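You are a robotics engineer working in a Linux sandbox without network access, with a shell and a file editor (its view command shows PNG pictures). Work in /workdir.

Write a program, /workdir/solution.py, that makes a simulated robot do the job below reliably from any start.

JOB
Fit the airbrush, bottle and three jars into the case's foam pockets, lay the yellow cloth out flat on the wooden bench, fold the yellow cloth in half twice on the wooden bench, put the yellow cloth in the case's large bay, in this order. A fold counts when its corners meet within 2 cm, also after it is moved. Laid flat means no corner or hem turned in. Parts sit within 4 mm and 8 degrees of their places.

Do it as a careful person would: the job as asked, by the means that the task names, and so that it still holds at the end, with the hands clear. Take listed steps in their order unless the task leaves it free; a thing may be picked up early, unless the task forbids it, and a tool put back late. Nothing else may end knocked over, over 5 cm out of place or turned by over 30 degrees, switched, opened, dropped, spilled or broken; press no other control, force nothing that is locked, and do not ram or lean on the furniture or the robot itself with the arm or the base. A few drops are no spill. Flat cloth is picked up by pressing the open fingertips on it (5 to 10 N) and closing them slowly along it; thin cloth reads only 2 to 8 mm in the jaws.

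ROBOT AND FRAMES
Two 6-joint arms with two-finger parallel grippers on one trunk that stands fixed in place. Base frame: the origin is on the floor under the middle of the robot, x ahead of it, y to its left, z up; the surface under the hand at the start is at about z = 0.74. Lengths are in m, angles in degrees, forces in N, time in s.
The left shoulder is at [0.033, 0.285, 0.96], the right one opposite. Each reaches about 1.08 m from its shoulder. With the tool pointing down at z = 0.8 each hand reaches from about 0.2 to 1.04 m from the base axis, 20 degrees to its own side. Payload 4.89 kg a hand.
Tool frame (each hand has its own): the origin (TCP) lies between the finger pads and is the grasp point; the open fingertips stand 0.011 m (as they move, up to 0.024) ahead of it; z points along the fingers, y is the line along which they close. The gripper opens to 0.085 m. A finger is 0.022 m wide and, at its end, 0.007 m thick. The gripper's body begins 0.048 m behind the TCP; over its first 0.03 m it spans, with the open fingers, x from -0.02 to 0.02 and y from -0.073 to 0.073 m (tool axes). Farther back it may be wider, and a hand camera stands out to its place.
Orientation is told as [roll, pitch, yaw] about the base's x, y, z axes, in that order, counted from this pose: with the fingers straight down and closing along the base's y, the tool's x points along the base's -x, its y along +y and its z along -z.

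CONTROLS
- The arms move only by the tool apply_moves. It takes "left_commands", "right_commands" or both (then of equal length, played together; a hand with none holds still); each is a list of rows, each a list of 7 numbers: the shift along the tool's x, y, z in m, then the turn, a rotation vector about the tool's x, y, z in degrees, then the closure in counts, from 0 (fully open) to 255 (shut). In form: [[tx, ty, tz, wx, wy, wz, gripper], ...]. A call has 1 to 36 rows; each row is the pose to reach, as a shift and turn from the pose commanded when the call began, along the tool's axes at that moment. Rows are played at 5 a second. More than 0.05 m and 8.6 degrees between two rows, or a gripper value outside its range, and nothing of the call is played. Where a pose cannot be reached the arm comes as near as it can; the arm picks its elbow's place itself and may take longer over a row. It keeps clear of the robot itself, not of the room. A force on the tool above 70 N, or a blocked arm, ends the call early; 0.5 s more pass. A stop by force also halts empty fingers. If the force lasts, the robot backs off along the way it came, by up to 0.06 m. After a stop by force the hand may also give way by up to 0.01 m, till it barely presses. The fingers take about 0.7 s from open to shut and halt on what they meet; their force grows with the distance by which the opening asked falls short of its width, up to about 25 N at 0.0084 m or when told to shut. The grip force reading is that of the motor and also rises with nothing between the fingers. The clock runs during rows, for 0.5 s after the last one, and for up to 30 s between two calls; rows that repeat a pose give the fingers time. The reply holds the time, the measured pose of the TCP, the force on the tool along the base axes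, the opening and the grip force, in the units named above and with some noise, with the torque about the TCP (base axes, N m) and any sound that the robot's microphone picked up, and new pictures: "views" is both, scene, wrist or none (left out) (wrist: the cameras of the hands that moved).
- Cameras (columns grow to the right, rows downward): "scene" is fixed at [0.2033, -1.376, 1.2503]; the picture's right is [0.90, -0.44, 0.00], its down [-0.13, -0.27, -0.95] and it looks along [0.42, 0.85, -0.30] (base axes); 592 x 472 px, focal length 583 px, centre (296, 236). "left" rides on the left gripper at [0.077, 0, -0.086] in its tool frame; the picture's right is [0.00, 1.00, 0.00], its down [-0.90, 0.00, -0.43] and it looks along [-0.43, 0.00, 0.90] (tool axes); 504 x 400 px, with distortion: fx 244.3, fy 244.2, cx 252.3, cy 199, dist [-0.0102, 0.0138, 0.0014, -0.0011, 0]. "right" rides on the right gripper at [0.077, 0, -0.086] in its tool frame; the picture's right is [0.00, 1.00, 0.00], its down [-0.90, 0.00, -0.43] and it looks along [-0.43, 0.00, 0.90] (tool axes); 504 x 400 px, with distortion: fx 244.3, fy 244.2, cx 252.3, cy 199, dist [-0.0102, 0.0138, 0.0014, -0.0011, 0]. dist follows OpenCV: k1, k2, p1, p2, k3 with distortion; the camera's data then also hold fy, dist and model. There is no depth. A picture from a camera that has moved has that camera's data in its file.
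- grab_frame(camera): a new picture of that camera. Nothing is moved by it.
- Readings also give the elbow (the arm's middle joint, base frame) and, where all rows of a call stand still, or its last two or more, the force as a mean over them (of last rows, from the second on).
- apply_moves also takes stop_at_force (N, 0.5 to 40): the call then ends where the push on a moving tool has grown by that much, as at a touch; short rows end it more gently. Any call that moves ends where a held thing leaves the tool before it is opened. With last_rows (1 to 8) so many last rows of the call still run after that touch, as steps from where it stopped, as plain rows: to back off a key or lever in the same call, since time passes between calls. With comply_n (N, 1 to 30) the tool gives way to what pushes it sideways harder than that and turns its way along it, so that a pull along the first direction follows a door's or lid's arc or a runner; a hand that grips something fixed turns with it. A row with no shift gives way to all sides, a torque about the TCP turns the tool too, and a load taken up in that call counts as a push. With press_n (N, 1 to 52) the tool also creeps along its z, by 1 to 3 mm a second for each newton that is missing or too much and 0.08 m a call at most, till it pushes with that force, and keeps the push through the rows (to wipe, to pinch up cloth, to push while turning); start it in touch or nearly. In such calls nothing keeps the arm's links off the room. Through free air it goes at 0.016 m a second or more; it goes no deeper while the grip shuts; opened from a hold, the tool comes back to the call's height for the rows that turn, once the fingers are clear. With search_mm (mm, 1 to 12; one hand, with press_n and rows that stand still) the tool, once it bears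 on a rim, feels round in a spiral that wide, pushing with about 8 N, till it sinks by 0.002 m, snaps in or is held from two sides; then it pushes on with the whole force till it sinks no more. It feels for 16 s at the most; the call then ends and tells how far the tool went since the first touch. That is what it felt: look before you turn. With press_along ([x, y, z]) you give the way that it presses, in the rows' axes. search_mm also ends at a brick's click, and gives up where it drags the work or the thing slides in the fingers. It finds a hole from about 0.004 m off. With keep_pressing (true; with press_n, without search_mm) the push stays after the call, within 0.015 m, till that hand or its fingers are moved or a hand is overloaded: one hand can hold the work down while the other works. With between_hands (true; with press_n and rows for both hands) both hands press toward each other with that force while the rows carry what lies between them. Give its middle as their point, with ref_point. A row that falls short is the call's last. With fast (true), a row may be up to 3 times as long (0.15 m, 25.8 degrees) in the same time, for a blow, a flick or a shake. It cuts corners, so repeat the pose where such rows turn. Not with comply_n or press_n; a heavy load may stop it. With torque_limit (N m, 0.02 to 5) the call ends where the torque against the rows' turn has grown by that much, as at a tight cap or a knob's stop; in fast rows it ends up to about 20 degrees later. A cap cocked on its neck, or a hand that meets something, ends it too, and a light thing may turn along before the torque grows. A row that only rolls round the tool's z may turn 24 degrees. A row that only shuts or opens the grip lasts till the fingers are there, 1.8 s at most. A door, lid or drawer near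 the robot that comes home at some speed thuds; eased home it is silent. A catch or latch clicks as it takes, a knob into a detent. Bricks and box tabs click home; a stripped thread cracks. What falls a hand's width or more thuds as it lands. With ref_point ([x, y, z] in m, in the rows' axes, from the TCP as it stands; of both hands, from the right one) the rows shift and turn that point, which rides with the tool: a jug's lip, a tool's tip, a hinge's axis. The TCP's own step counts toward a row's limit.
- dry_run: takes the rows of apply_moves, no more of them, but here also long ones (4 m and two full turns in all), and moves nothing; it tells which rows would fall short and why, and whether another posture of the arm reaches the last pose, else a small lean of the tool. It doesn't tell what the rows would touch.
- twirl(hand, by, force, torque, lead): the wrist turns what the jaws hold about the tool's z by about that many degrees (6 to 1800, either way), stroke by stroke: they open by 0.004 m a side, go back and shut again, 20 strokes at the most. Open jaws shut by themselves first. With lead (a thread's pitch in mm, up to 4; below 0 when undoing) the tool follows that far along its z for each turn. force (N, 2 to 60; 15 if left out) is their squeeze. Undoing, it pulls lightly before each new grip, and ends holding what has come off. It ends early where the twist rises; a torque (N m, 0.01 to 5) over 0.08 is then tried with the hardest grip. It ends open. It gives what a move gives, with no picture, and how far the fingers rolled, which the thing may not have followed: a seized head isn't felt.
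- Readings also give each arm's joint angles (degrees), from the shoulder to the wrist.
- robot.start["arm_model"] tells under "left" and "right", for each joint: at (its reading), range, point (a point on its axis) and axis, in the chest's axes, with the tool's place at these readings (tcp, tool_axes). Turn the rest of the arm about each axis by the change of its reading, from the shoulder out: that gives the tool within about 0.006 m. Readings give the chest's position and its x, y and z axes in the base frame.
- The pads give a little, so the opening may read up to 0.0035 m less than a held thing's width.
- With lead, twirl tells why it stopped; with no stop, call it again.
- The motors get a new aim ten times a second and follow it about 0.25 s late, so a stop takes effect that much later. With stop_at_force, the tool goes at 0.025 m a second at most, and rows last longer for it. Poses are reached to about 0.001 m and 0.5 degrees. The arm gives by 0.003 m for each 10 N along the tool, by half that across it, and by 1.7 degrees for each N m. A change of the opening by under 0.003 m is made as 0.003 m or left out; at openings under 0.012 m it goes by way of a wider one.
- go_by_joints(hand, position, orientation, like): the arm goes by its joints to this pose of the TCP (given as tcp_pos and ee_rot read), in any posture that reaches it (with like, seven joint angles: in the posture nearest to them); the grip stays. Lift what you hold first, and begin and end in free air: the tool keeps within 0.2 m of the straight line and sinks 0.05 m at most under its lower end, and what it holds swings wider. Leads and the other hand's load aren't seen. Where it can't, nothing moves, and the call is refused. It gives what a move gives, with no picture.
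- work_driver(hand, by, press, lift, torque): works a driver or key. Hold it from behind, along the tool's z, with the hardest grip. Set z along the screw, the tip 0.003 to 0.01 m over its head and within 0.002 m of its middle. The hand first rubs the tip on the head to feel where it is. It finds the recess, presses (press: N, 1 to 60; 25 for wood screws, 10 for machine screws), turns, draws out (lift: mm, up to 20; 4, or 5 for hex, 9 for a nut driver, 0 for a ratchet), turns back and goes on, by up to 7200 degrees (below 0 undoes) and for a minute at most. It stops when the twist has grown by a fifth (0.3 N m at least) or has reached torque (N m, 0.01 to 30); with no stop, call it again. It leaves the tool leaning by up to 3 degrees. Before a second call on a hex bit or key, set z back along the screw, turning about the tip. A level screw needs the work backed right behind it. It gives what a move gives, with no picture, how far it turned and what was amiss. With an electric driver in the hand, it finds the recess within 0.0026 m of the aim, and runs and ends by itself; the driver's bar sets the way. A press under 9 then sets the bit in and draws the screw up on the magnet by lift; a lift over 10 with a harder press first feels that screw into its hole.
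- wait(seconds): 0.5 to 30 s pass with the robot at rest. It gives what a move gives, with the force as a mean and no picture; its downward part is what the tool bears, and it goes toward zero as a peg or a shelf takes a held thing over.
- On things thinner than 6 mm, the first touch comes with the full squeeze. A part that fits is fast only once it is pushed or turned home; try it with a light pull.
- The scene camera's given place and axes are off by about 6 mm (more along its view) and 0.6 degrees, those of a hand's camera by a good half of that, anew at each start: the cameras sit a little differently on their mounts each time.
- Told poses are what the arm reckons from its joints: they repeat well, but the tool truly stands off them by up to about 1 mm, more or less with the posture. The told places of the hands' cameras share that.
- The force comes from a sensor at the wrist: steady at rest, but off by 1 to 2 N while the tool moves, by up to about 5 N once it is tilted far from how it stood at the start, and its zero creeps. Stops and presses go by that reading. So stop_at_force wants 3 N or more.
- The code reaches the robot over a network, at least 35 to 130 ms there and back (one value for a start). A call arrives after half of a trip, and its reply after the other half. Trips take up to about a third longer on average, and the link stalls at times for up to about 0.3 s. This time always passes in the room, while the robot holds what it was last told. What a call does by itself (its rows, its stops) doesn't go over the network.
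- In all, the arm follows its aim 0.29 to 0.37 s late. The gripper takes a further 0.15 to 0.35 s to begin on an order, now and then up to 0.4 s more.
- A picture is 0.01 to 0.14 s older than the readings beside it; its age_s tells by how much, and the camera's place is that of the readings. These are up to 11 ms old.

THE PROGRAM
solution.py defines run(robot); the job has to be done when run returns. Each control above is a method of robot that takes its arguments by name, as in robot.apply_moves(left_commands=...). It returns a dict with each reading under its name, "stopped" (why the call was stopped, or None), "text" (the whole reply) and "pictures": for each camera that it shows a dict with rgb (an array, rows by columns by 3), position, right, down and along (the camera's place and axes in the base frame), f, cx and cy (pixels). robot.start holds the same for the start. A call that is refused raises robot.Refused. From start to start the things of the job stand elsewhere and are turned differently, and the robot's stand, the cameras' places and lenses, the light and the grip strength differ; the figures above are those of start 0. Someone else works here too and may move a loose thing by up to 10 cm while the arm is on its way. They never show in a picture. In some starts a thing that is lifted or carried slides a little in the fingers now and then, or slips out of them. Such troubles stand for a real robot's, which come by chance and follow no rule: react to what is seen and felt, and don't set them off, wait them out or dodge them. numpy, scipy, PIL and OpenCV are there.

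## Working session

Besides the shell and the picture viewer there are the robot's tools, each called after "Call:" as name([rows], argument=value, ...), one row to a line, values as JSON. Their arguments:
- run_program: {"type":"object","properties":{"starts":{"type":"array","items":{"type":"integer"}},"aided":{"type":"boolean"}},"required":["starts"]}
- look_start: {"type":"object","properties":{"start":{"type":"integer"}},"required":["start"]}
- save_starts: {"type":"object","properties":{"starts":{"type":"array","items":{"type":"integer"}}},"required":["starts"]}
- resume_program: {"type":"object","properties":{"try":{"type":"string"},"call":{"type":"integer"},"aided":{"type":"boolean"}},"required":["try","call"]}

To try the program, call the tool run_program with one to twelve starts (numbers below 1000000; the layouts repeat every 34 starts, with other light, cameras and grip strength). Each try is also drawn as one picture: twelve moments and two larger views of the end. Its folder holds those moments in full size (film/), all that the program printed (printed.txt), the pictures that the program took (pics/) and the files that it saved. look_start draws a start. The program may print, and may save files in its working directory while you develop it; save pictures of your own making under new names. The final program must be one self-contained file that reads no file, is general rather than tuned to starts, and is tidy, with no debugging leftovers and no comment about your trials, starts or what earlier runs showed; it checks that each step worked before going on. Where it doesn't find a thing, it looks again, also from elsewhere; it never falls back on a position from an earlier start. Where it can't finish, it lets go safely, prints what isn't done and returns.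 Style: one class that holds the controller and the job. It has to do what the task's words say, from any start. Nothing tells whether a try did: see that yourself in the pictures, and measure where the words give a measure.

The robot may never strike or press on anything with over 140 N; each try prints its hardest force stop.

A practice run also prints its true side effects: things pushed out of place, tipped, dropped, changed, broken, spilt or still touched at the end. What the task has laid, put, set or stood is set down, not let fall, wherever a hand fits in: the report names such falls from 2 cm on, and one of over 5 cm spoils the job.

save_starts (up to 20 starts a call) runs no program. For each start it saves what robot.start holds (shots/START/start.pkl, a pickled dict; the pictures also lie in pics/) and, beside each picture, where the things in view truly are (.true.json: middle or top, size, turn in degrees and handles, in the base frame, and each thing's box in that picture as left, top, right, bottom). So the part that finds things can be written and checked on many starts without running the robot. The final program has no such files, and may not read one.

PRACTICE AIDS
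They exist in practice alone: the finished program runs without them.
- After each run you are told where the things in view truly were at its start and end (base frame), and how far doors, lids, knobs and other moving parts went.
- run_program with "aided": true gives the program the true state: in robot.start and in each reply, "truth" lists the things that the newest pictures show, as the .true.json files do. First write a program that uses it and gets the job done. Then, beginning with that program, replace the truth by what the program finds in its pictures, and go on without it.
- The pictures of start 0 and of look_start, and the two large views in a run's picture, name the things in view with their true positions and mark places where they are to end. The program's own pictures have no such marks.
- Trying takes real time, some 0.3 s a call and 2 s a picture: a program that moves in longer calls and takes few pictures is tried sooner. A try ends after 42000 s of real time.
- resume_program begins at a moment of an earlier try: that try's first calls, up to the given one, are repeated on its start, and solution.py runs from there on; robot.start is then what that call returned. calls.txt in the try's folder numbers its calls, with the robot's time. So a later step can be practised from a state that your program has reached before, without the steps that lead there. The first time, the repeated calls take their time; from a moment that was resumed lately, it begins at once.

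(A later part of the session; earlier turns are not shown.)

View /workdir/v/a.png

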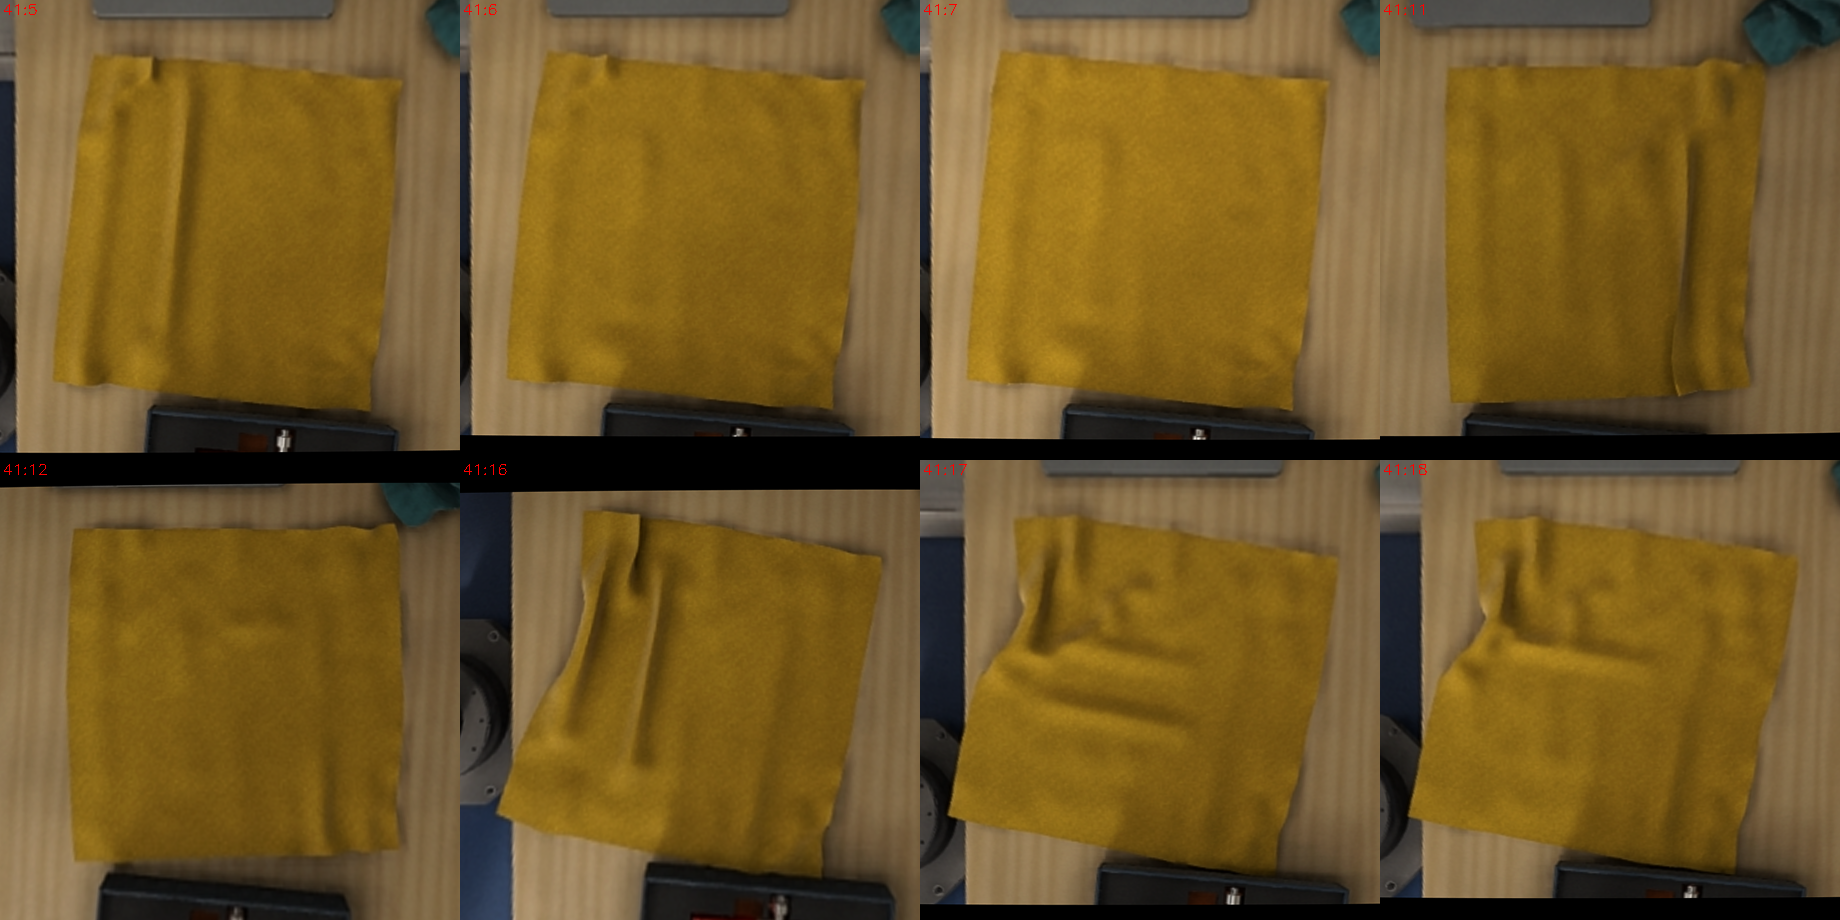

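```bash
cd /workdir && ls src exp tools | tr '\n' ' ' && wc -l src/* && cat src/75_lay.py
```

```text
exp: c1.py c2.py c3.py c4.py c5.py c6.py c7.py c8.py common.py d1.py p1.py queue.txt r0.py r1.py r2.py r3.py r4.py  src: 00_head.py 05_camera.py 06_colour.py 07_edges.py 08_things.py 09_parts.py 09_shape.py 10_class.py 20_arm.py 30_motion.py 40_look.py 50_pack.py 60_space.py 70_air.py 75_lay.py 80_cloth.py dev.py  tools: brief.py build.py dry.py dry2.py dry3.py dryall.sh ed.py fake.py lib.py mont.py names.py shapes.py sheet.py show.sh story.sh t_all.py t_cal.py t_case.py t_close.py t_crop.py t_fing.py t_flat.py t_ik.py t_insp.py t_pinch.py t_plan.py t_raw.py t_sel.py t_seq.py t_shape.py t_space.py t_survey.py t_tags.py t_tri.py t_wall.py    155 src/00_head.py
    41 src/05_camera.py
   105 src/06_colour.py
    81 src/07_edges.py
   109 src/08_things.py
   224 src/09_parts.py
   153 src/09_shape.py
    27 src/10_class.py
    98 src/20_arm.py
   161 src/30_motion.py
   109 src/40_look.py
   323 src/50_pack.py
    61 src/60_space.py
   134 src/70_air.py
   193 src/75_lay.py
   317 src/80_cloth.py
   153 src/dev.py
  2444 total
    # ------------------------------------------------------------------ pinching and laying

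    def footing(self, place, R, opening):
        """The pose in which jaws that come down at a place meet something, and how far a fingertip is off the ground then."""
        swept = [(x, y, finger_reach(opening)) for x in (-0.011, 0, 0.011) for y in np.linspace(-opening / 2, opening / 2, 11)]
        points = at_height(place, 0) + np.vstack([finger_points(opening), swept]) @ R.T
        boxes = [box for name, box in self.boxes.items() if name not in ("case", "shirt")] + case_boxes(self.case)
        z = max(self.top - points[:, 2].min(), *((box.top - points[:, 2])[outside(box, points) < 0.003].max(initial=0) for box in boxes))
        fingertips = place + np.outer([1, -1], R[:, 1]) * (opening + 0.007) / 2
        return (at_height(place, z), R), z - finger_reach(opening) - self.ground(fingertips).min()

    def grip_choices(self, places, opening, uneven=0.001):
        """Poses for hands that close along given directions at given places, the roomiest first."""
        found = []
        for flips in itertools.product((-90, 90), repeat=len(places)):
            feet = {hand: self.footing(p, tool(yaw=heading(closing) + flip), opening) for (hand, (p, closing)), flip in zip(places.items(), flips)}
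            if all(off < uneven for _, off in feet.values()):
                grips = {hand: pose for hand, (pose, _) in feet.items()}
                between = self.apart(self.others_parked(grips))
                if min(between, *(self.room(hand, *lifted(grips[hand], z), margin=2.0) for hand in grips for z in (0, 0.13))) > 0.004:
                    roll = sum(max(abs(self.posture(hand, *grips[hand]).joints[5]) - 100, 0) for hand in grips)
                    found.append((min(between, 0.1) - 0.001 * roll, grips))
        return [grips for _, grips in sorted(found, key=lambda entry: -entry[0])]

    def stands(self, places, out, opening):
        """Ways for the hands to stand with one pad at each place and the other farther out; each as places and upright axes."""
        return [{hand: (places[hand], R) for hand, (_, R) in grips.items()}
                for grips in self.grip_choices({hand: (p + opening / 2 * out, out) for hand, p in places.items()}, opening)]

    def edge_poses(self, stands, out, height, lean, opening=0.0):
        """The poses of hands that lean toward out, their inner pads' ends so high over their stands."""
        return {hand: on_edge(at_height(p, self.ground(p) + height), R, out, lean, opening) for hand, (p, R) in stands.items()}

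    def press(self, hands, force):
        self.play({hand: [self.pose(hand)] * 6 for hand in hands}, press_n=force)

    def touch_down(self, grips, opening, force):
        """Sets open fingertips on the cloth."""
        self.come({hand: lifted(pose, 0.025) for hand, pose in grips.items()}, opening)
        self.move({hand: [lifted(pose, 0.006)] for hand, pose in grips.items()}, speed=0.025, stop_at_force=6)
        self.press(grips, force)

    def rub(self, shifts, openings, force, rows):
        """Takes the jaws from one opening to another and each hand along by its shift, with the fingertips pressed down all the while."""
        shares = np.clip(np.arange(rows + 2) / rows, 0, 1)
        widths = np.interp(shares, [0, 1], openings)
        ways = [(t, finger_reach(openings[0]) - finger_reach(width)) for t, width in zip(shares, widths)]
        self.play({hand: [backed((self.pose(hand)[0] + t * shift, self.pose(hand)[1]), -sink) for t, sink in ways[:1] + ways[:-1]]
                   for hand, shift in shifts.items()}, {hand: [self.counts(width) for width in widths] for hand in shifts}, press_n=force)

    def pinch(self, grips, opening, force=8):
        """Pinches the lying cloth and lifts it a little; False where a hand has got none."""
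        self.touch_down(grips, opening, force)
        self.rub(dict.fromkeys(grips, 0.0), (opening, 0.0), force, 10)
        self.shift(list(grips), 0.025 * UP, speed=0.06)
        return all(HOLDS_CLOTH < self.opening(hand) < 0.014 for hand in grips)

    def scoop(self, stands, out, layers):
        """One finger pins the folded cloth while the other comes in along the bench under its edge; False where layers are left behind."""
        widths = np.interp(np.arange(12), [0, 10], [layers.opening, 0])
        leans = np.minimum(np.degrees(np.arcsin(layers.thick / (widths + 0.007))), layers.lean)
        steps = [self.edge_poses(stands, out, layers.thick, lean, width) for lean, width in zip(leans, widths)]
        self.touch_down(steps[0], layers.opening, layers.force)
        self.play({hand: [(step[hand][0] + self.pose(hand)[0] - steps[0][hand][0], step[hand][1]) for step in steps[:1] + steps[:-1]] for hand in stands},
                  {hand: [self.counts(width) for width in widths] for hand in stands}, press_n=layers.force)
        self.shift(list(stands), 0.02 * UP, speed=0.06)
        return all(layers.held < self.opening(hand) < 0.016 for hand in stands)

    def unscoop(self, stands, out, layers):
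        """Sets scooped cloth down; the inner finger pins it while the other draws out from under its edge."""
        wide = layers.opening - 0.004
        self.through([self.edge_poses(stands, out, 0.008, 0)], speed=0.05)
        self.press(stands, 4)
        self.rub(dict.fromkeys(stands, wide / 2 * out), (0.0, wide), 4, 6)
        self.rise(stands)

    def pat(self, place, out, slide):
        """Presses the curled edge of folded cloth flat, with open jaws that slide toward out as they come down on it."""
        hands = sorted(HANDS, key=lambda hand: norm(self.pose(hand)[0] - place))
        for grips in [grips for hand in hands for grips in self.grip_choices({hand: (place, np.cross(UP, out))}, PAT_OPENING, 0.009)][:1]:
            self.come(moved(grips, 0.035 * UP - slide * out), PAT_OPENING)
            self.through([moved(grips, 0.025 * UP - slide * out), moved(grips, 0.007 * UP)], speed=0.04)
            self.press(grips, 6)
            self.rise(grips)

    def land(self, hands, back=0.0):
        """Lowers shut fingers onto the cloth that they hold, moving back over the last of the way."""
        ways = {}
        for hand in hands:
            p, R = self.pose(hand)
            z = self.ground(p, 0.012) + FINGER_REACH + 0.005
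            ways[hand] = [(at_height(p, min(p[2], z + 0.026)), R), (at_height(p + back, z), R)]
        self.move(ways, speed=0.05)

    def unpinch(self, hands):
        """Undoes a pinch that went wrong."""
        self.land(hands)
        self.press(hands, 5)
        self.rub(dict.fromkeys(hands, 0.0), (0.0, PINCH), 5, 4)
        self.rise(hands)

    def smooth_out(self, out):
        """Sets the held hem down so that it isn't turned in, draws out the slack behind it, and strokes it flat."""
        self.land(HANDS, -0.025 * out)
        self.shift(HANDS, 0.055 * out, speed=0.08)
        self.press(HANDS, 13)
        self.rub(dict.fromkeys(HANDS, 0.031 * out), (0.0, 0.062), 13, 9)
        self.rise(HANDS)

    def release(self, hands, out):
        """Lets the laid cloth go, the hands moving toward out so that the fingers behind don't rub over it."""
        share, opening = np.linspace(0, 1, 5)[[1, 2, 3, 4, 4]], 0.044
        self.play({hand: [(self.pose(hand)[0] + t * opening / 2 * out, self.pose(hand)[1]) for t in share] for hand in hands},
                  {hand: [self.counts(min(1.5 * t, 1) * opening) for t in share] for hand in hands})
        self.rise(hands)

    def leeway_through(self, steps):
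        """The least clearance through steps that end on the bench and through rising from there, with an idle hand parked."""
        return self.leeway(per_hand([self.others_parked(step) for step in [*steps, moved(steps[-1], 0.13 * UP)]]))

    @staticmethod
    def in_frame(poses, facing):
        """Poses as seen from their middle, looking in a direction."""
        frame, middle = turn(UP, facing), np.mean([p for p, _ in poses.values()], axis=0)
        return {hand: (frame.T @ (p - middle) * [1, 1, 0], frame.T @ R) for hand, (p, R) in poses.items()}

    def drag_way(self, lay):
        """Waypoints that lay down cloth hanging so deep under the fingers, trailing as they move out to their end."""
        frame, depth, touch = turn(UP, lay.out), lay.depth, lay.depth + lay.sag + FINGER_REACH
        steps = [(-depth - lay.slide, touch + 0.03, lay.lean), (-depth - lay.slide + 0.005, touch + 0.012, lay.lean),
                 (-depth, touch - 0.02, lay.lean), (-0.02, lay.height + 0.008, 0), (0.0, lay.height, 0)]
        return {hand: [(at_height(lay.end + frame @ (p + [x, 0, 0]), self.ground(lay.end + frame @ p, 0.015) + z),
                        frame @ turn([0, 1, 0], lean) @ R) for x, z, lean in steps] for hand, (p, R) in lay.hold.items()}

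    def lays(self, holds, outline, depth, final=True, slide=0.07, sag=0.022, height=0.032, course=0, enough=0.04):
        """Ways to lay the cloth down, the best first: those that have enough room round it, near the robot's middle and on course.

        Each way to hold it gives the hands' poses and the heading in which it may be dragged from them. The outline is
        seen from the hands' middle, looking that way. Unless the lay is final, the cloth may lie on the board."""
        grid, found = self.bench_grid(0.0125), []
        off_all, off_tall, off_tall_on_way = self.free_map(), self.free_map(0.02), self.free_map(0.02, edge=False)
        for (grips, facing), out in itertools.product(holds, range(-180, 180, 10)):
            hold, frame, ends = self.in_frame(grips, facing), turn(UP, out), grid
            if abs(wrap(out - facing)) > 125 or (len(hold) == 2 and unit(frame @ hold["left"][0])[1] < -0.01):
                continue
            for hand, (p, _) in hold.items():
                ends = ends[self.within_reach(hand, ends + frame @ (p + [0.07, 0, 0]), 0.31, 0.9)
                            & self.within_reach(hand, ends + frame @ (p - [depth + slide, 0, 0]), 0.3, 0.92)]
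            lying = ends[:, None] + outline @ frame.T
            clear = off_all(lying).min(axis=1)
            gap = np.minimum(clear if final else off_tall(lying).min(axis=1), off_tall_on_way(lying - slide * toward(out)).min(axis=1) + 0.03)
            merit = (np.minimum(gap, enough) + 0.1 * np.minimum(clear, 2 * enough) - 0.008 * abs(np.sin(np.radians(out - course)))
                     - 4e-5 * abs(wrap(out - facing)) - 0.03 * np.linalg.norm(lying.mean(axis=1)[:, :2] - [0.58, 0], axis=1))
            found += [(merit[k] - 1e-4 * lean, Record(grips=grips, hold=hold, end=ends[k], out=out, swing=wrap(out - facing), gap=gap[k], depth=depth,
                                                      slide=slide, sag=sag, height=height, lean=lean))
                      for k in np.argsort(-merit)[:15:3] for lean in (0, 22)]
        return [lay for _, lay in sorted(found, key=lambda entry: -entry[0])[:400]]

    def can_lay(self, lay):
        rows = {hand: [lifted(lay.grips[hand], 0.03), *points, lifted((points[-1][0] + 0.07 * toward(lay.out), points[-1][1]), 0.12)]
                for hand, points in self.drag_way(lay).items()}
        return self.leeway({hand: rows.get(hand, [self.park(hand)] * 7) for hand in HANDS}) > 0.006

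    def plan_spread(self, holds, depth):
        """Where to lay the cloth out by two corners, with room to stroke its hem forward and to tug it back."""
        return next(filter(self.can_lay, self.lays(holds, oblong(depth + 0.02, depth + 0.13, CLOTH_SIDE), depth, height=0.07)), None)

    def carry_to(self, goals):
        """Carries the cloth to where the hands are at their goals, turning two hands as one."""
        if len(goals) == 1:
            return self.move({hand: [goal] for hand, goal in goals.items()}, speed=0.13, turn_speed=30)
        start = {hand: self.pose(hand) for hand in HANDS}
        middles = [(poses["left"][0] + poses["right"][0]) / 2 for poses in (start, goals)]
        lines = [poses["left"][0] - poses["right"][0] for poses in (start, goals)]
        swing = wrap(heading(lines[1]) - heading(lines[0]))
        ways = {hand: Rotation.from_matrix(start[hand][1].T @ turn(UP, -swing) @ goals[hand][1]).as_rotvec() for hand in HANDS}
        targets = {hand: [] for hand in HANDS}
        for t in np.linspace(0, 1, 2 + int(abs(swing) / 15))[1:]:
            line = toward(heading(lines[0]) + t * swing) * (norm(lines[0]) + t * (norm(lines[1]) - norm(lines[0])))
            for hand in HANDS:
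                targets[hand].append((middles[0] + t * (middles[1] - middles[0]) + self.side(hand) * line / 2,
                                      turn(UP, t * swing) @ start[hand][1] @ Rotation.from_rotvec(t * ways[hand]).as_matrix()))
        return self.move(targets, speed=0.16, turn_speed=34)

    def drag(self, lay):
        """Lays the hanging cloth down."""
        points = self.drag_way(lay)
        self.carry_to({hand: way[0] for hand, way in points.items()})
        self.cloth_at = lay.end - lay.depth / 2 * toward(lay.out)
        self.keep_hold(points)
        self.move({hand: way[1:] for hand, way in points.items()}, speed=0.11)
        self.keep_hold(points)
```

```bash
cd /workdir && cat src/80_cloth.py
```

```text
    # ------------------------------------------------------------------ laying the cloth out flat

    def bite(self, shape):
        """Takes the cloth by a lobe of it and lifts it; gives the hand."""
        inner = shape.inner[::37]
        depth = np.linalg.norm(inner[:, None] - shape.rim[::5], axis=2).min(axis=1)
        merit = np.linalg.norm(inner - shape.middle, axis=1) - 3 * np.maximum(0.028 - depth, 0) + np.minimum(self.free(inner, 0.02), 0.06)
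        for point in self.bitten[-3:] + [tip.p for tip in tips(shape) if roughness(tip) < 0.012]:
            merit -= 0.08 * (np.linalg.norm(inner - point, axis=1) < 0.05)
        order = np.argsort(-merit)
        for uneven, p in [*itertools.product((0.001, 0.009), inner[order[:40:2]]), *itertools.product((0.009,), inner[order[40::2]])]:
            for hand in sorted(HANDS, key=lambda hand: abs(norm(p - self.arms[hand].base) - 0.6)):
                for grips in self.grip_choices({hand: (p, np.cross(UP, unit(p - shape.middle)))}, 0.06, uneven):
                    self.bitten.append(p)
                    if not self.pinch(grips, 0.06, 7):
                        raise Trouble("the jaws missed the cloth")
                    self.move({hand: [self.within_arms({hand: lifted(grips[hand], 0.26)})[hand]]})
                    return hand
        raise Trouble("the cloth is out of reach")

    def open_out(self, shape):
        """Lays the crumpled cloth down as a triangle, keeps one end in hand, and spreads it by that end and a free corner."""
        self.find_diagonal(self.bite(shape))
        grips = {hand: self.pose(hand) for hand in HANDS}
        outline = rim_of([(0.02, 0.235), (0.02, -0.235), (-0.25, -0.05), (-0.25, 0.05)])
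        lay = next(filter(self.can_lay, self.lays([(grips, 0), (grips, 180)], outline, 0.22, final=False)), None)
        if lay is None:
            raise Trouble("there is no room to lay the cloth down")
        self.drag(lay)
        apex = lay.end - 0.22 * toward(lay.out)
        hand = min(HANDS, key=lambda hand: abs(norm((apex - self.arms[hand].base)[:2]) - 0.6))
        self.holding = OTHER[hand]
        self.release([hand], toward(lay.out))
        held = Record(p=at_height(self.pose(self.holding)[0], 0))
        for _ in range(3):
            self.cloth_at = (2 * apex + self.pose(hand)[0]) / 3
            shape = self.see_cloth(0.33, looks=1)
            corners = [tip for tip in tips(shape) if 0.21 < norm(tip.p - held.p) < 0.355 and tip.angle > 55]
            if not any(self.spread({hand: tip, self.holding: held}, shape, 0.29) for tip in sorted(corners, key=roughness)):
                break
            if not self.holding:
                return
        raise Trouble("no free corner of the cloth was to be had")

    def best_sides(self, shape, crosswise=False):
        """The sides by which to take the nearly open cloth, the best first: whole hems across from what is amiss."""
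        found = sides(shape)
        amiss = lambda side: min([0.06] + [other.fault for other in found if other.inward @ side.inward < -0.7])
        rank = lambda side: side.fault - 0.15 * amiss(side) - 0.002 * side.inward @ self.led + 0.02 * crosswise * abs(side.inward @ self.led)
        return sorted(found, key=rank)

    @staticmethod
    def shared_out(ends):
        """The ways to share two places out between the hands."""
        return [dict(zip(HANDS, pair)) for pair in sorted((ends, ends[::-1]), key=lambda pair: pair[1].p[1] - pair[0].p[1])
                if unit(pair[0].p - pair[1].p)[1] > -0.3]

    def lay_again(self, shape, fault, crosswise):
        """Spreads the nearly open cloth anew, by a side with no more than some fault; False where none is fit for that."""
        return any(self.spread(corners, shape, 0.27) for side in self.best_sides(shape, crosswise) if side.fault < fault
                   for corners in self.shared_out(side.ends))

    def tug(self, shape, side):
        """Slides the cloth along by one hem, so that pleats and what is tucked under roll out; False where there is no room."""
        line, hem = np.cross(UP, side.inward), (side.middle, turn(UP, heading(-side.inward)))
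        on_hem = lambda tip: tip.p + 0.007 * side.inward + 0.036 * line * np.sign(line @ (side.middle - tip.p))
        square, goals = oblong(CLOTH_SIDE, CLOTH_SIDE, CLOTH_SIDE), []
        for pull, drift, swing in itertools.product((0.1, 0.08, 0.06), (0, 0.012, -0.012, 0.024, -0.024), (0, 4, -4, 8, -8)):
            p, R = placed(hem, (np.array([pull, drift, 0]), turn(UP, swing)))
            gap = self.free(p + square @ R.T).min()
            if gap > -0.02:
                goals.append((min(gap, 0.012) + 0.2 * pull - 0.1 * abs(drift) - 4e-4 * abs(swing), p, R))
        choices = [grips for corners in self.shared_out(side.ends)
                   for grips in self.grip_choices({hand: (on_hem(tip), line) for hand, tip in corners.items()}, 0.04)]
        for (_, *goal), grips in itertools.product(sorted(goals, key=lambda entry: -entry[0]), choices[:2]):
            shifts = {hand: placed(goal, relative(hem, grip))[0] - grip[0] for hand, grip in grips.items()}
            ends = {hand: (p + shifts[hand], R) for hand, (p, R) in grips.items()}
            if self.free(np.array([p for p, _ in ends.values()])).min() > 0.014 and self.leeway_through([ends]) > 0.004:
                self.touch_down(grips, 0.04, 5)
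                self.rub(shifts, (0.04, 0.04), 5, 8)
                self.cloth_at = at_height(placed(goal, ([-CLOTH_SIDE / 2, 0, 0], np.eye(3)))[0], self.top)
                return True
        return False

    def draw_flat(self, shape, aside=0.125):
        """Sets a fingertip on each of two facing hems, where the cloth is shortest, and draws them apart; False where there is no room."""
        box, found = bounds(shape), []
        for way, offset, share in itertools.product(box.axes.T[:2], (0, aside, -aside), np.linspace(0, 1, 5)):
            ends = crossings(shape, box.middle + offset * np.cross(UP, way), way)
            lack = CLOTH_SIDE + 0.004 - norm(ends[0] - ends[1])
            places, shifts = ends + np.outer([-0.006, 0.006], way), np.outer([share, share - 1], way) * (lack + 0.022)
            middle = box.middle + (share - 0.5) * lack * way
            gap = self.free(middle + oblong(CLOTH_SIDE / 2, CLOTH_SIDE, CLOTH_SIDE) @ box.axes.T).min()
            if 0.005 < lack < 0.1 and self.free(np.vstack([places, places + shifts])).min() > 0.012:
                merit = lack - 0.1 * abs(offset) + 0.5 * min(gap, 0.015) - 0.004 * abs(share - 0.5)
                found.append((merit, way, middle, [Record(p=p, shift=shift) for p, shift in zip(places, shifts)]))
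        for _, way, middle, ends in sorted(found, key=lambda entry: -entry[0]):
            for pair in self.shared_out(ends):
                for grips in self.grip_choices({hand: (end.p, way) for hand, end in pair.items()}, 0.0):
                    if self.leeway_through([{hand: (p + pair[hand].shift, R) for hand, (p, R) in grips.items()}]) > 0.004:
                        self.touch_down(grips, 0.0, 6)
                        self.rub({hand: end.shift for hand, end in pair.items()}, (0.0, 0.0), 6, 9)
                        self.cloth_at = at_height(middle, self.top)
                        return True
        return False

    def spread(self, corners, shape, depth):
        """Lifts the cloth by two neighbouring corners and lays it out trailing; False where the hands have no room for that."""
        line = unit(corners["left"].p - corners["right"].p)
        inward = np.cross(UP, line) * np.sign(np.cross(UP, line) @ (shape.middle - corners["left"].p))
        places = {}
        for hand in self.idle():
            along, across = sorted((turn(UP, way) @ -corners[hand].out for way in (45, -45)), key=lambda side: side @ inward)
            places[hand] = corners[hand].p + SIDE_IN * along + (HEM_IN + PINCH / 2) * across, across
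        choices = [{**{hand: self.pose(hand) for hand in HANDS}, **grips} for grips in self.grip_choices(places, PINCH)[:2]]
        holds = [({hand: squared(pose, line) for hand, pose in grips.items()}, heading(-inward)) for grips in choices]
        lay = self.plan_spread(holds, depth)
        if lay is None or lay.gap < -0.025:
            return False
        grips = choices[[hold is lay.grips for hold, _ in holds].index(True)]
        if not self.pinch({hand: grips[hand] for hand in places}, PINCH):
            self.unpinch(list(places))
            return True
        self.holding = None
        start = {hand: way[0] for hand, way in self.drag_way(lay).items()}
        onward = ((start["left"][0] + start["right"][0] - grips["left"][0] - grips["right"][0]) / 2 + 0.14 * inward) / 2
        steps = [self.within_arms({hand: (at_height(p + shift, self.top + z), R) for hand, (p, R) in lay.grips.items()})
                 for shift, z in ((0.08 * inward, 0.17), (onward, depth + 0.05))]
        self.through(steps, speed=0.17)
        self.carry_to(start)
        if len(places) == 1 or norm(corners["left"].p - corners["right"].p) < CLOTH_SIDE - 0.005:
            self.stretch()
        lay.hold = {hand: (unit(p) * (self.span() - 0.0005) / 2, R) for hand, (p, R) in lay.hold.items()}
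        self.drag(lay)
        self.led, self.tugs = toward(lay.out), 0
        self.smooth_out(self.led)
        self.cloth_at = lay.end - 0.07 * self.led
        return True

    # ------------------------------------------------------------------ folding and stowing

    def fold_holds(self, shape):
        """Ways to pinch the flat cloth at both ends of a middle line, each with the heading in which to lay it then.

        The half that comes to lie on top creeps forward in laying, so the line is set back by a little."""
        box, holds = bounds(shape), []
        for across in (*box.axes.T[:2], *-box.axes.T[:2]):
            line, half = nearest_side(box, np.cross(UP, across))
            ends = [Record(p=crossings(shape, box.middle + way * (half - FOLD_IN) * line, across).mean(axis=0) - 0.0046 * across) for way in (1, -1)]
            for pair in self.shared_out(ends):
                choices = self.grip_choices({hand: (end.p, across) for hand, end in pair.items()}, PINCH)
                holds += [(grips, heading(across)) for grips in choices[:1]]
        return holds

    def fold_once(self, shape, spines):
        """Lifts the flat cloth by its middle line and lays it down doubled.

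        Like the next two steps, it gives the sides on which the cloth's folds then lie, or None where there is no room."""
        depth = (CLOTH_SIDE - PINCH) / 2
        can_turn = functools.cache(lambda out, *end: self.plan_turn(
            Record(middle=end + (CLOTH_SIDE / 4 - depth) * toward(out), axes=turn(UP, out), size=CLOTH_SIDE * np.array([0.5, 1.04])), toward(out)))
        outline = oblong(depth + 0.025, depth + 0.077, CLOTH_SIDE + 0.04)
        lays = self.lays(self.fold_holds(shape), outline, depth, slide=0.06, sag=0.0, height=0.031, course=90, enough=0.005)
        lay = next((lay for lay in lays if lay.gap > 0 and can_turn(lay.out, *lay.end) and self.can_lay(lay)), None)
        if lay is None:
            return None
        if not self.pinch(lay.grips, PINCH):
            self.unpinch(HANDS)
            return spines
        self.through([moved(lay.grips, 0.12 * UP), self.within_arms(moved(lay.grips, (depth + 0.03) * UP))], speed=0.12)
        self.drag(lay)
        self.release(HANDS, toward(lay.out))
        return [toward(lay.out)]

    def can_scoop(self, edge, out):
        """Whether there is bare bench for a finger outside an edge."""
        return self.free(edge + 0.016 * out + np.outer([0.011, -0.011], np.cross(UP, out))).min() > 0.002

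    def plan_turn(self, box, spine):
        """The roomiest way to turn one end of the doubled cloth over onto the other, such that it can be stowed then; or None.

        The jaws open while they still lean, and draw out level over the far end, so that they don't drag the cloth along."""
        (spine, half_width), found = nearest_side(box, spine), []
        widths = [0.008, 0.016] + [0.024] * 11
        for side, hand in itertools.product((1, -1), HANDS):
            way, half = nearest_side(box, side * np.cross(UP, spine))
            radius = half - TWO_LAYERS.inset - 0.004
            for stands in self.stands({hand: box.middle + (TWO_LAYERS.inset - half) * way}, -way, TWO_LAYERS.opening):
                arc = [self.edge_poses(moved(stands, radius * (1 - np.cos(t)) * way), way, 0.011 + 0.6 * radius * np.sin(t),
                                       np.interp(t, [0, np.pi], [-TWO_LAYERS.lean, TURNING_LEAN])) for t in np.linspace(0, np.pi, 7)]
                off = [self.edge_poses(moved(stands, (2 * radius + 0.075 * t) * way), -way, 0.011, np.interp(t, [0, 0.8], [-TURNING_LEAN, 0]), width)
                       for t, width in zip(np.clip(np.arange(-4, 9) / 8, 0, 1), widths)]
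                tall = [thing for thing in self.boxes.values() if thing.top > self.top + 0.01]
                room = min(self.leeway_through(arc + off[4::4]), *(self.hand_room(hand, step[hand], widths[-1], tall) for step in off[4::2]))
                if room > 0.003 and self.can_scoop(box.middle - half * way, -way):
                    folded = Record(middle=box.middle + half / 2 * way, axes=turn(UP, heading(way)), size=np.array([half, 2 * half_width]))
                    found.append((room, Record(stands=stands, way=way, arc=arc[1:], off=off, widths=widths, folded=folded,
                                               curl=box.middle + (half - 0.008) * way + (0.047 - half_width) * spine)))
        return next((plan for _, plan in sorted(found, key=lambda entry: -entry[0]) if self.plan_stow(plan.folded, [spine, -plan.way])), None)

    def fold_again(self, shape, spines):
        """Scoops up one end of the doubled cloth, turns it over onto the other, and pats it flat."""
        plan = self.plan_turn(bounds(shape), spines[0])
        if plan is None:
            return None
        if not self.scoop(plan.stands, -plan.way, TWO_LAYERS):
            self.unscoop(plan.stands, -plan.way, TWO_LAYERS)
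            return spines
        self.through(plan.arc, speed=0.13)
        self.play(per_hand(plan.off), {hand: [self.counts(width) for width in plan.widths] for hand in plan.stands})
        self.pat(plan.curl, plan.way, 0.025)
        self.cloth_at = at_height(plan.folded.middle, self.top)
        return spines + [-plan.way]

    def plan_stow(self, box, spines):
        """The way to take the folded cloth by its hems and lay it trailing into the bay that turns it least; or None."""
        (way, half), (aside, half_width) = (nearest_side(box, -spine) for spine in spines)
        across, depth = (half_width - 0.047) * aside, 2 * half - FOUR_LAYERS.inset
        bay = self.case[0] + self.case[1] @ BAY_MIDDLE
        line = np.linspace(box.middle, bay, 20)
        high = max(thing.top for thing in self.boxes.values() if outside(thing, line).min() < 0.14) - self.top + depth + 0.04
        up = [(-0.3 * depth, 0.7 * depth), (-0.7 * depth, depth), (-0.7 * depth, high)]
        down = [(-depth - 0.085, high), (-depth - 0.085, depth + 0.035), (-depth - 0.05, depth + 0.005), (-depth, depth - 0.012), (0.006, 0.034)]
        found = []
        for hand, half_turn in itertools.product(HANDS, (0, 180)):
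            swing = wrap(heading(self.case[1][:, 0]) + half_turn - heading(way))
            frame = turn(UP, swing)
            end, out = bay + frame @ ((BAY_SIZE[0] / 2 - 0.023 - FOUR_LAYERS.inset) * way + across - 0.005 * aside), frame @ way
            for stands in self.stands({hand: box.middle + (half - FOUR_LAYERS.inset) * way + across}, way, FOUR_LAYERS.opening):
                ends = {hand: (end, frame @ stands[hand][1])}
                peel = [self.edge_poses(moved(stands, x * way), way, z, 0) for x, z in up]
                lay = [{hand: on_edge(end + x * out + z * UP, ends[hand][1], out, 0)} for x, z in down]
                room = self.leeway_through(peel + lay + [self.edge_poses(ends, out, 0.004, 0, FOUR_LAYERS.opening)])
                if room > 0.003 and self.can_scoop(box.middle + half * way + across, way):
                    found.append((abs(swing) - 2000 * min(room, 0.012), Record(stands=stands, way=way, peel=peel, lay=lay, ends=ends, out=out, frame=frame)))
        return min(found, key=lambda entry: entry[0], default=(0, None))[1]

    def stow(self, shape, spines):
        """Scoops the folded cloth up, lays it into the bay, and pats it flat."""
        if not self.check_case(self.close_up(self.case[0], self.top + 0.2)):
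            self.cloth_at = None
            raise Trouble("the case isn't where it was")
        plan = self.plan_stow(bounds(shape), spines)
        if plan is None:
            return None
        if not self.scoop(plan.stands, plan.way, FOUR_LAYERS):
            self.unscoop(plan.stands, plan.way, FOUR_LAYERS)
            return spines
        self.through(plan.peel, speed=0.12)
        self.keep_hold(plan.stands)
        self.through(plan.lay[:2], speed=0.13, turn_speed=30)
        self.cloth_at = self.case[0] + self.case[1] @ BAY_MIDDLE
        self.through(plan.lay[2:], speed=0.1)
        self.unscoop(plan.ends, plan.out, FOUR_LAYERS)
        for end, _ in plan.ends.values():
            self.pat(end + 0.038 * plan.out, plan.out, 0.004)
        return [plan.frame @ spine for spine in spines]

    def in_bay(self, shape):
        return bool(np.all(np.abs(((shape.rim - self.case[0]) @ self.case[1] - BAY_MIDDLE)[:, :2]) < np.array(BAY_SIZE) / 2 + 0.008))

    def flatten(self, shape, crosswise):
        """One step toward the cloth lying flat: after a lay a tug by the hem that trailed, then one by the best hem, else another lay."""
        share, self.tugs = shape.area / CLOTH_SIDE ** 2, self.tugs + 1
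        hems = [side for side in self.best_sides(shape) if side.fault < 0.04]
        trailing = [side for side in hems if side.inward @ self.led > 0.8]
        if trailing and self.tugs == 1 and share > 0.7 and self.tug(shape, trailing[0]):
            return
        if hems and self.tugs <= 2 and share > 0.9 and self.tug(shape, hems[0]):
            return
        if share < 0.58 or not self.lay_again(shape, 0.1 if share > 0.66 else 0.03, crosswise):
            self.open_out(shape)

    def put_cloth_away(self):
        """Takes the cloth on, step by step, from whatever state it is seen in."""
        spines = []
        for step in range(CLOTH_STEPS):
            try:
                if self.cloth_at is None:
                    self.survey()
                    self.note_packed()
                    if self.cloth_at is None:
                        break
                shape = self.see_cloth(0.3 if len(spines) == 2 else 0.41)
                slack, after = 1 + 0.06 * max(step - STRICT_STEPS, 0), None
                if neat(shape, len(spines), slack):
                    if len(spines) == 2 and self.in_bay(shape):
                        return
                    if spines or self.free(shape.rim).min() > -0.008 * slack ** 2:
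                        after = (self.fold_once, self.fold_again, self.stow)[len(spines)](shape, spines)
                spines = after or []
                if after is None:
                    self.flatten(shape, crosswise=step > 8)
            except Trouble as trouble:
                print("trying again:", trouble)
                self.put_down()
        raise Trouble("the cloth isn't folded in the bay")

    def check_all(self):
        """Looks whether the parts are still in their pockets, and fits in again what isn't."""
        self.boxes = {name: box for name, box in self.boxes.items() if name not in self.packed}
        if not self.check_pockets(range(len(PLACES))):
            self.pack()

    def run(self):
        steps = [("finding the way round", self.calibrate), ("fitting the parts into their pockets", self.pack),
                 ("making room on the bench", self.make_room), ("laying out, folding and stowing the cloth", self.put_cloth_away),
                 ("the last check of the pockets", self.check_all)]
        try:
            while steps:
                steps[0][1]()
                steps.pop(0)
        except (Trouble, self.robot.Refused) as trouble:
            print(f"stopped, since {trouble}; not done:", ", ".join(name for name, _ in steps))
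        self.put_down()
        self.travel(self.others_parked({}), brisk=True)
```

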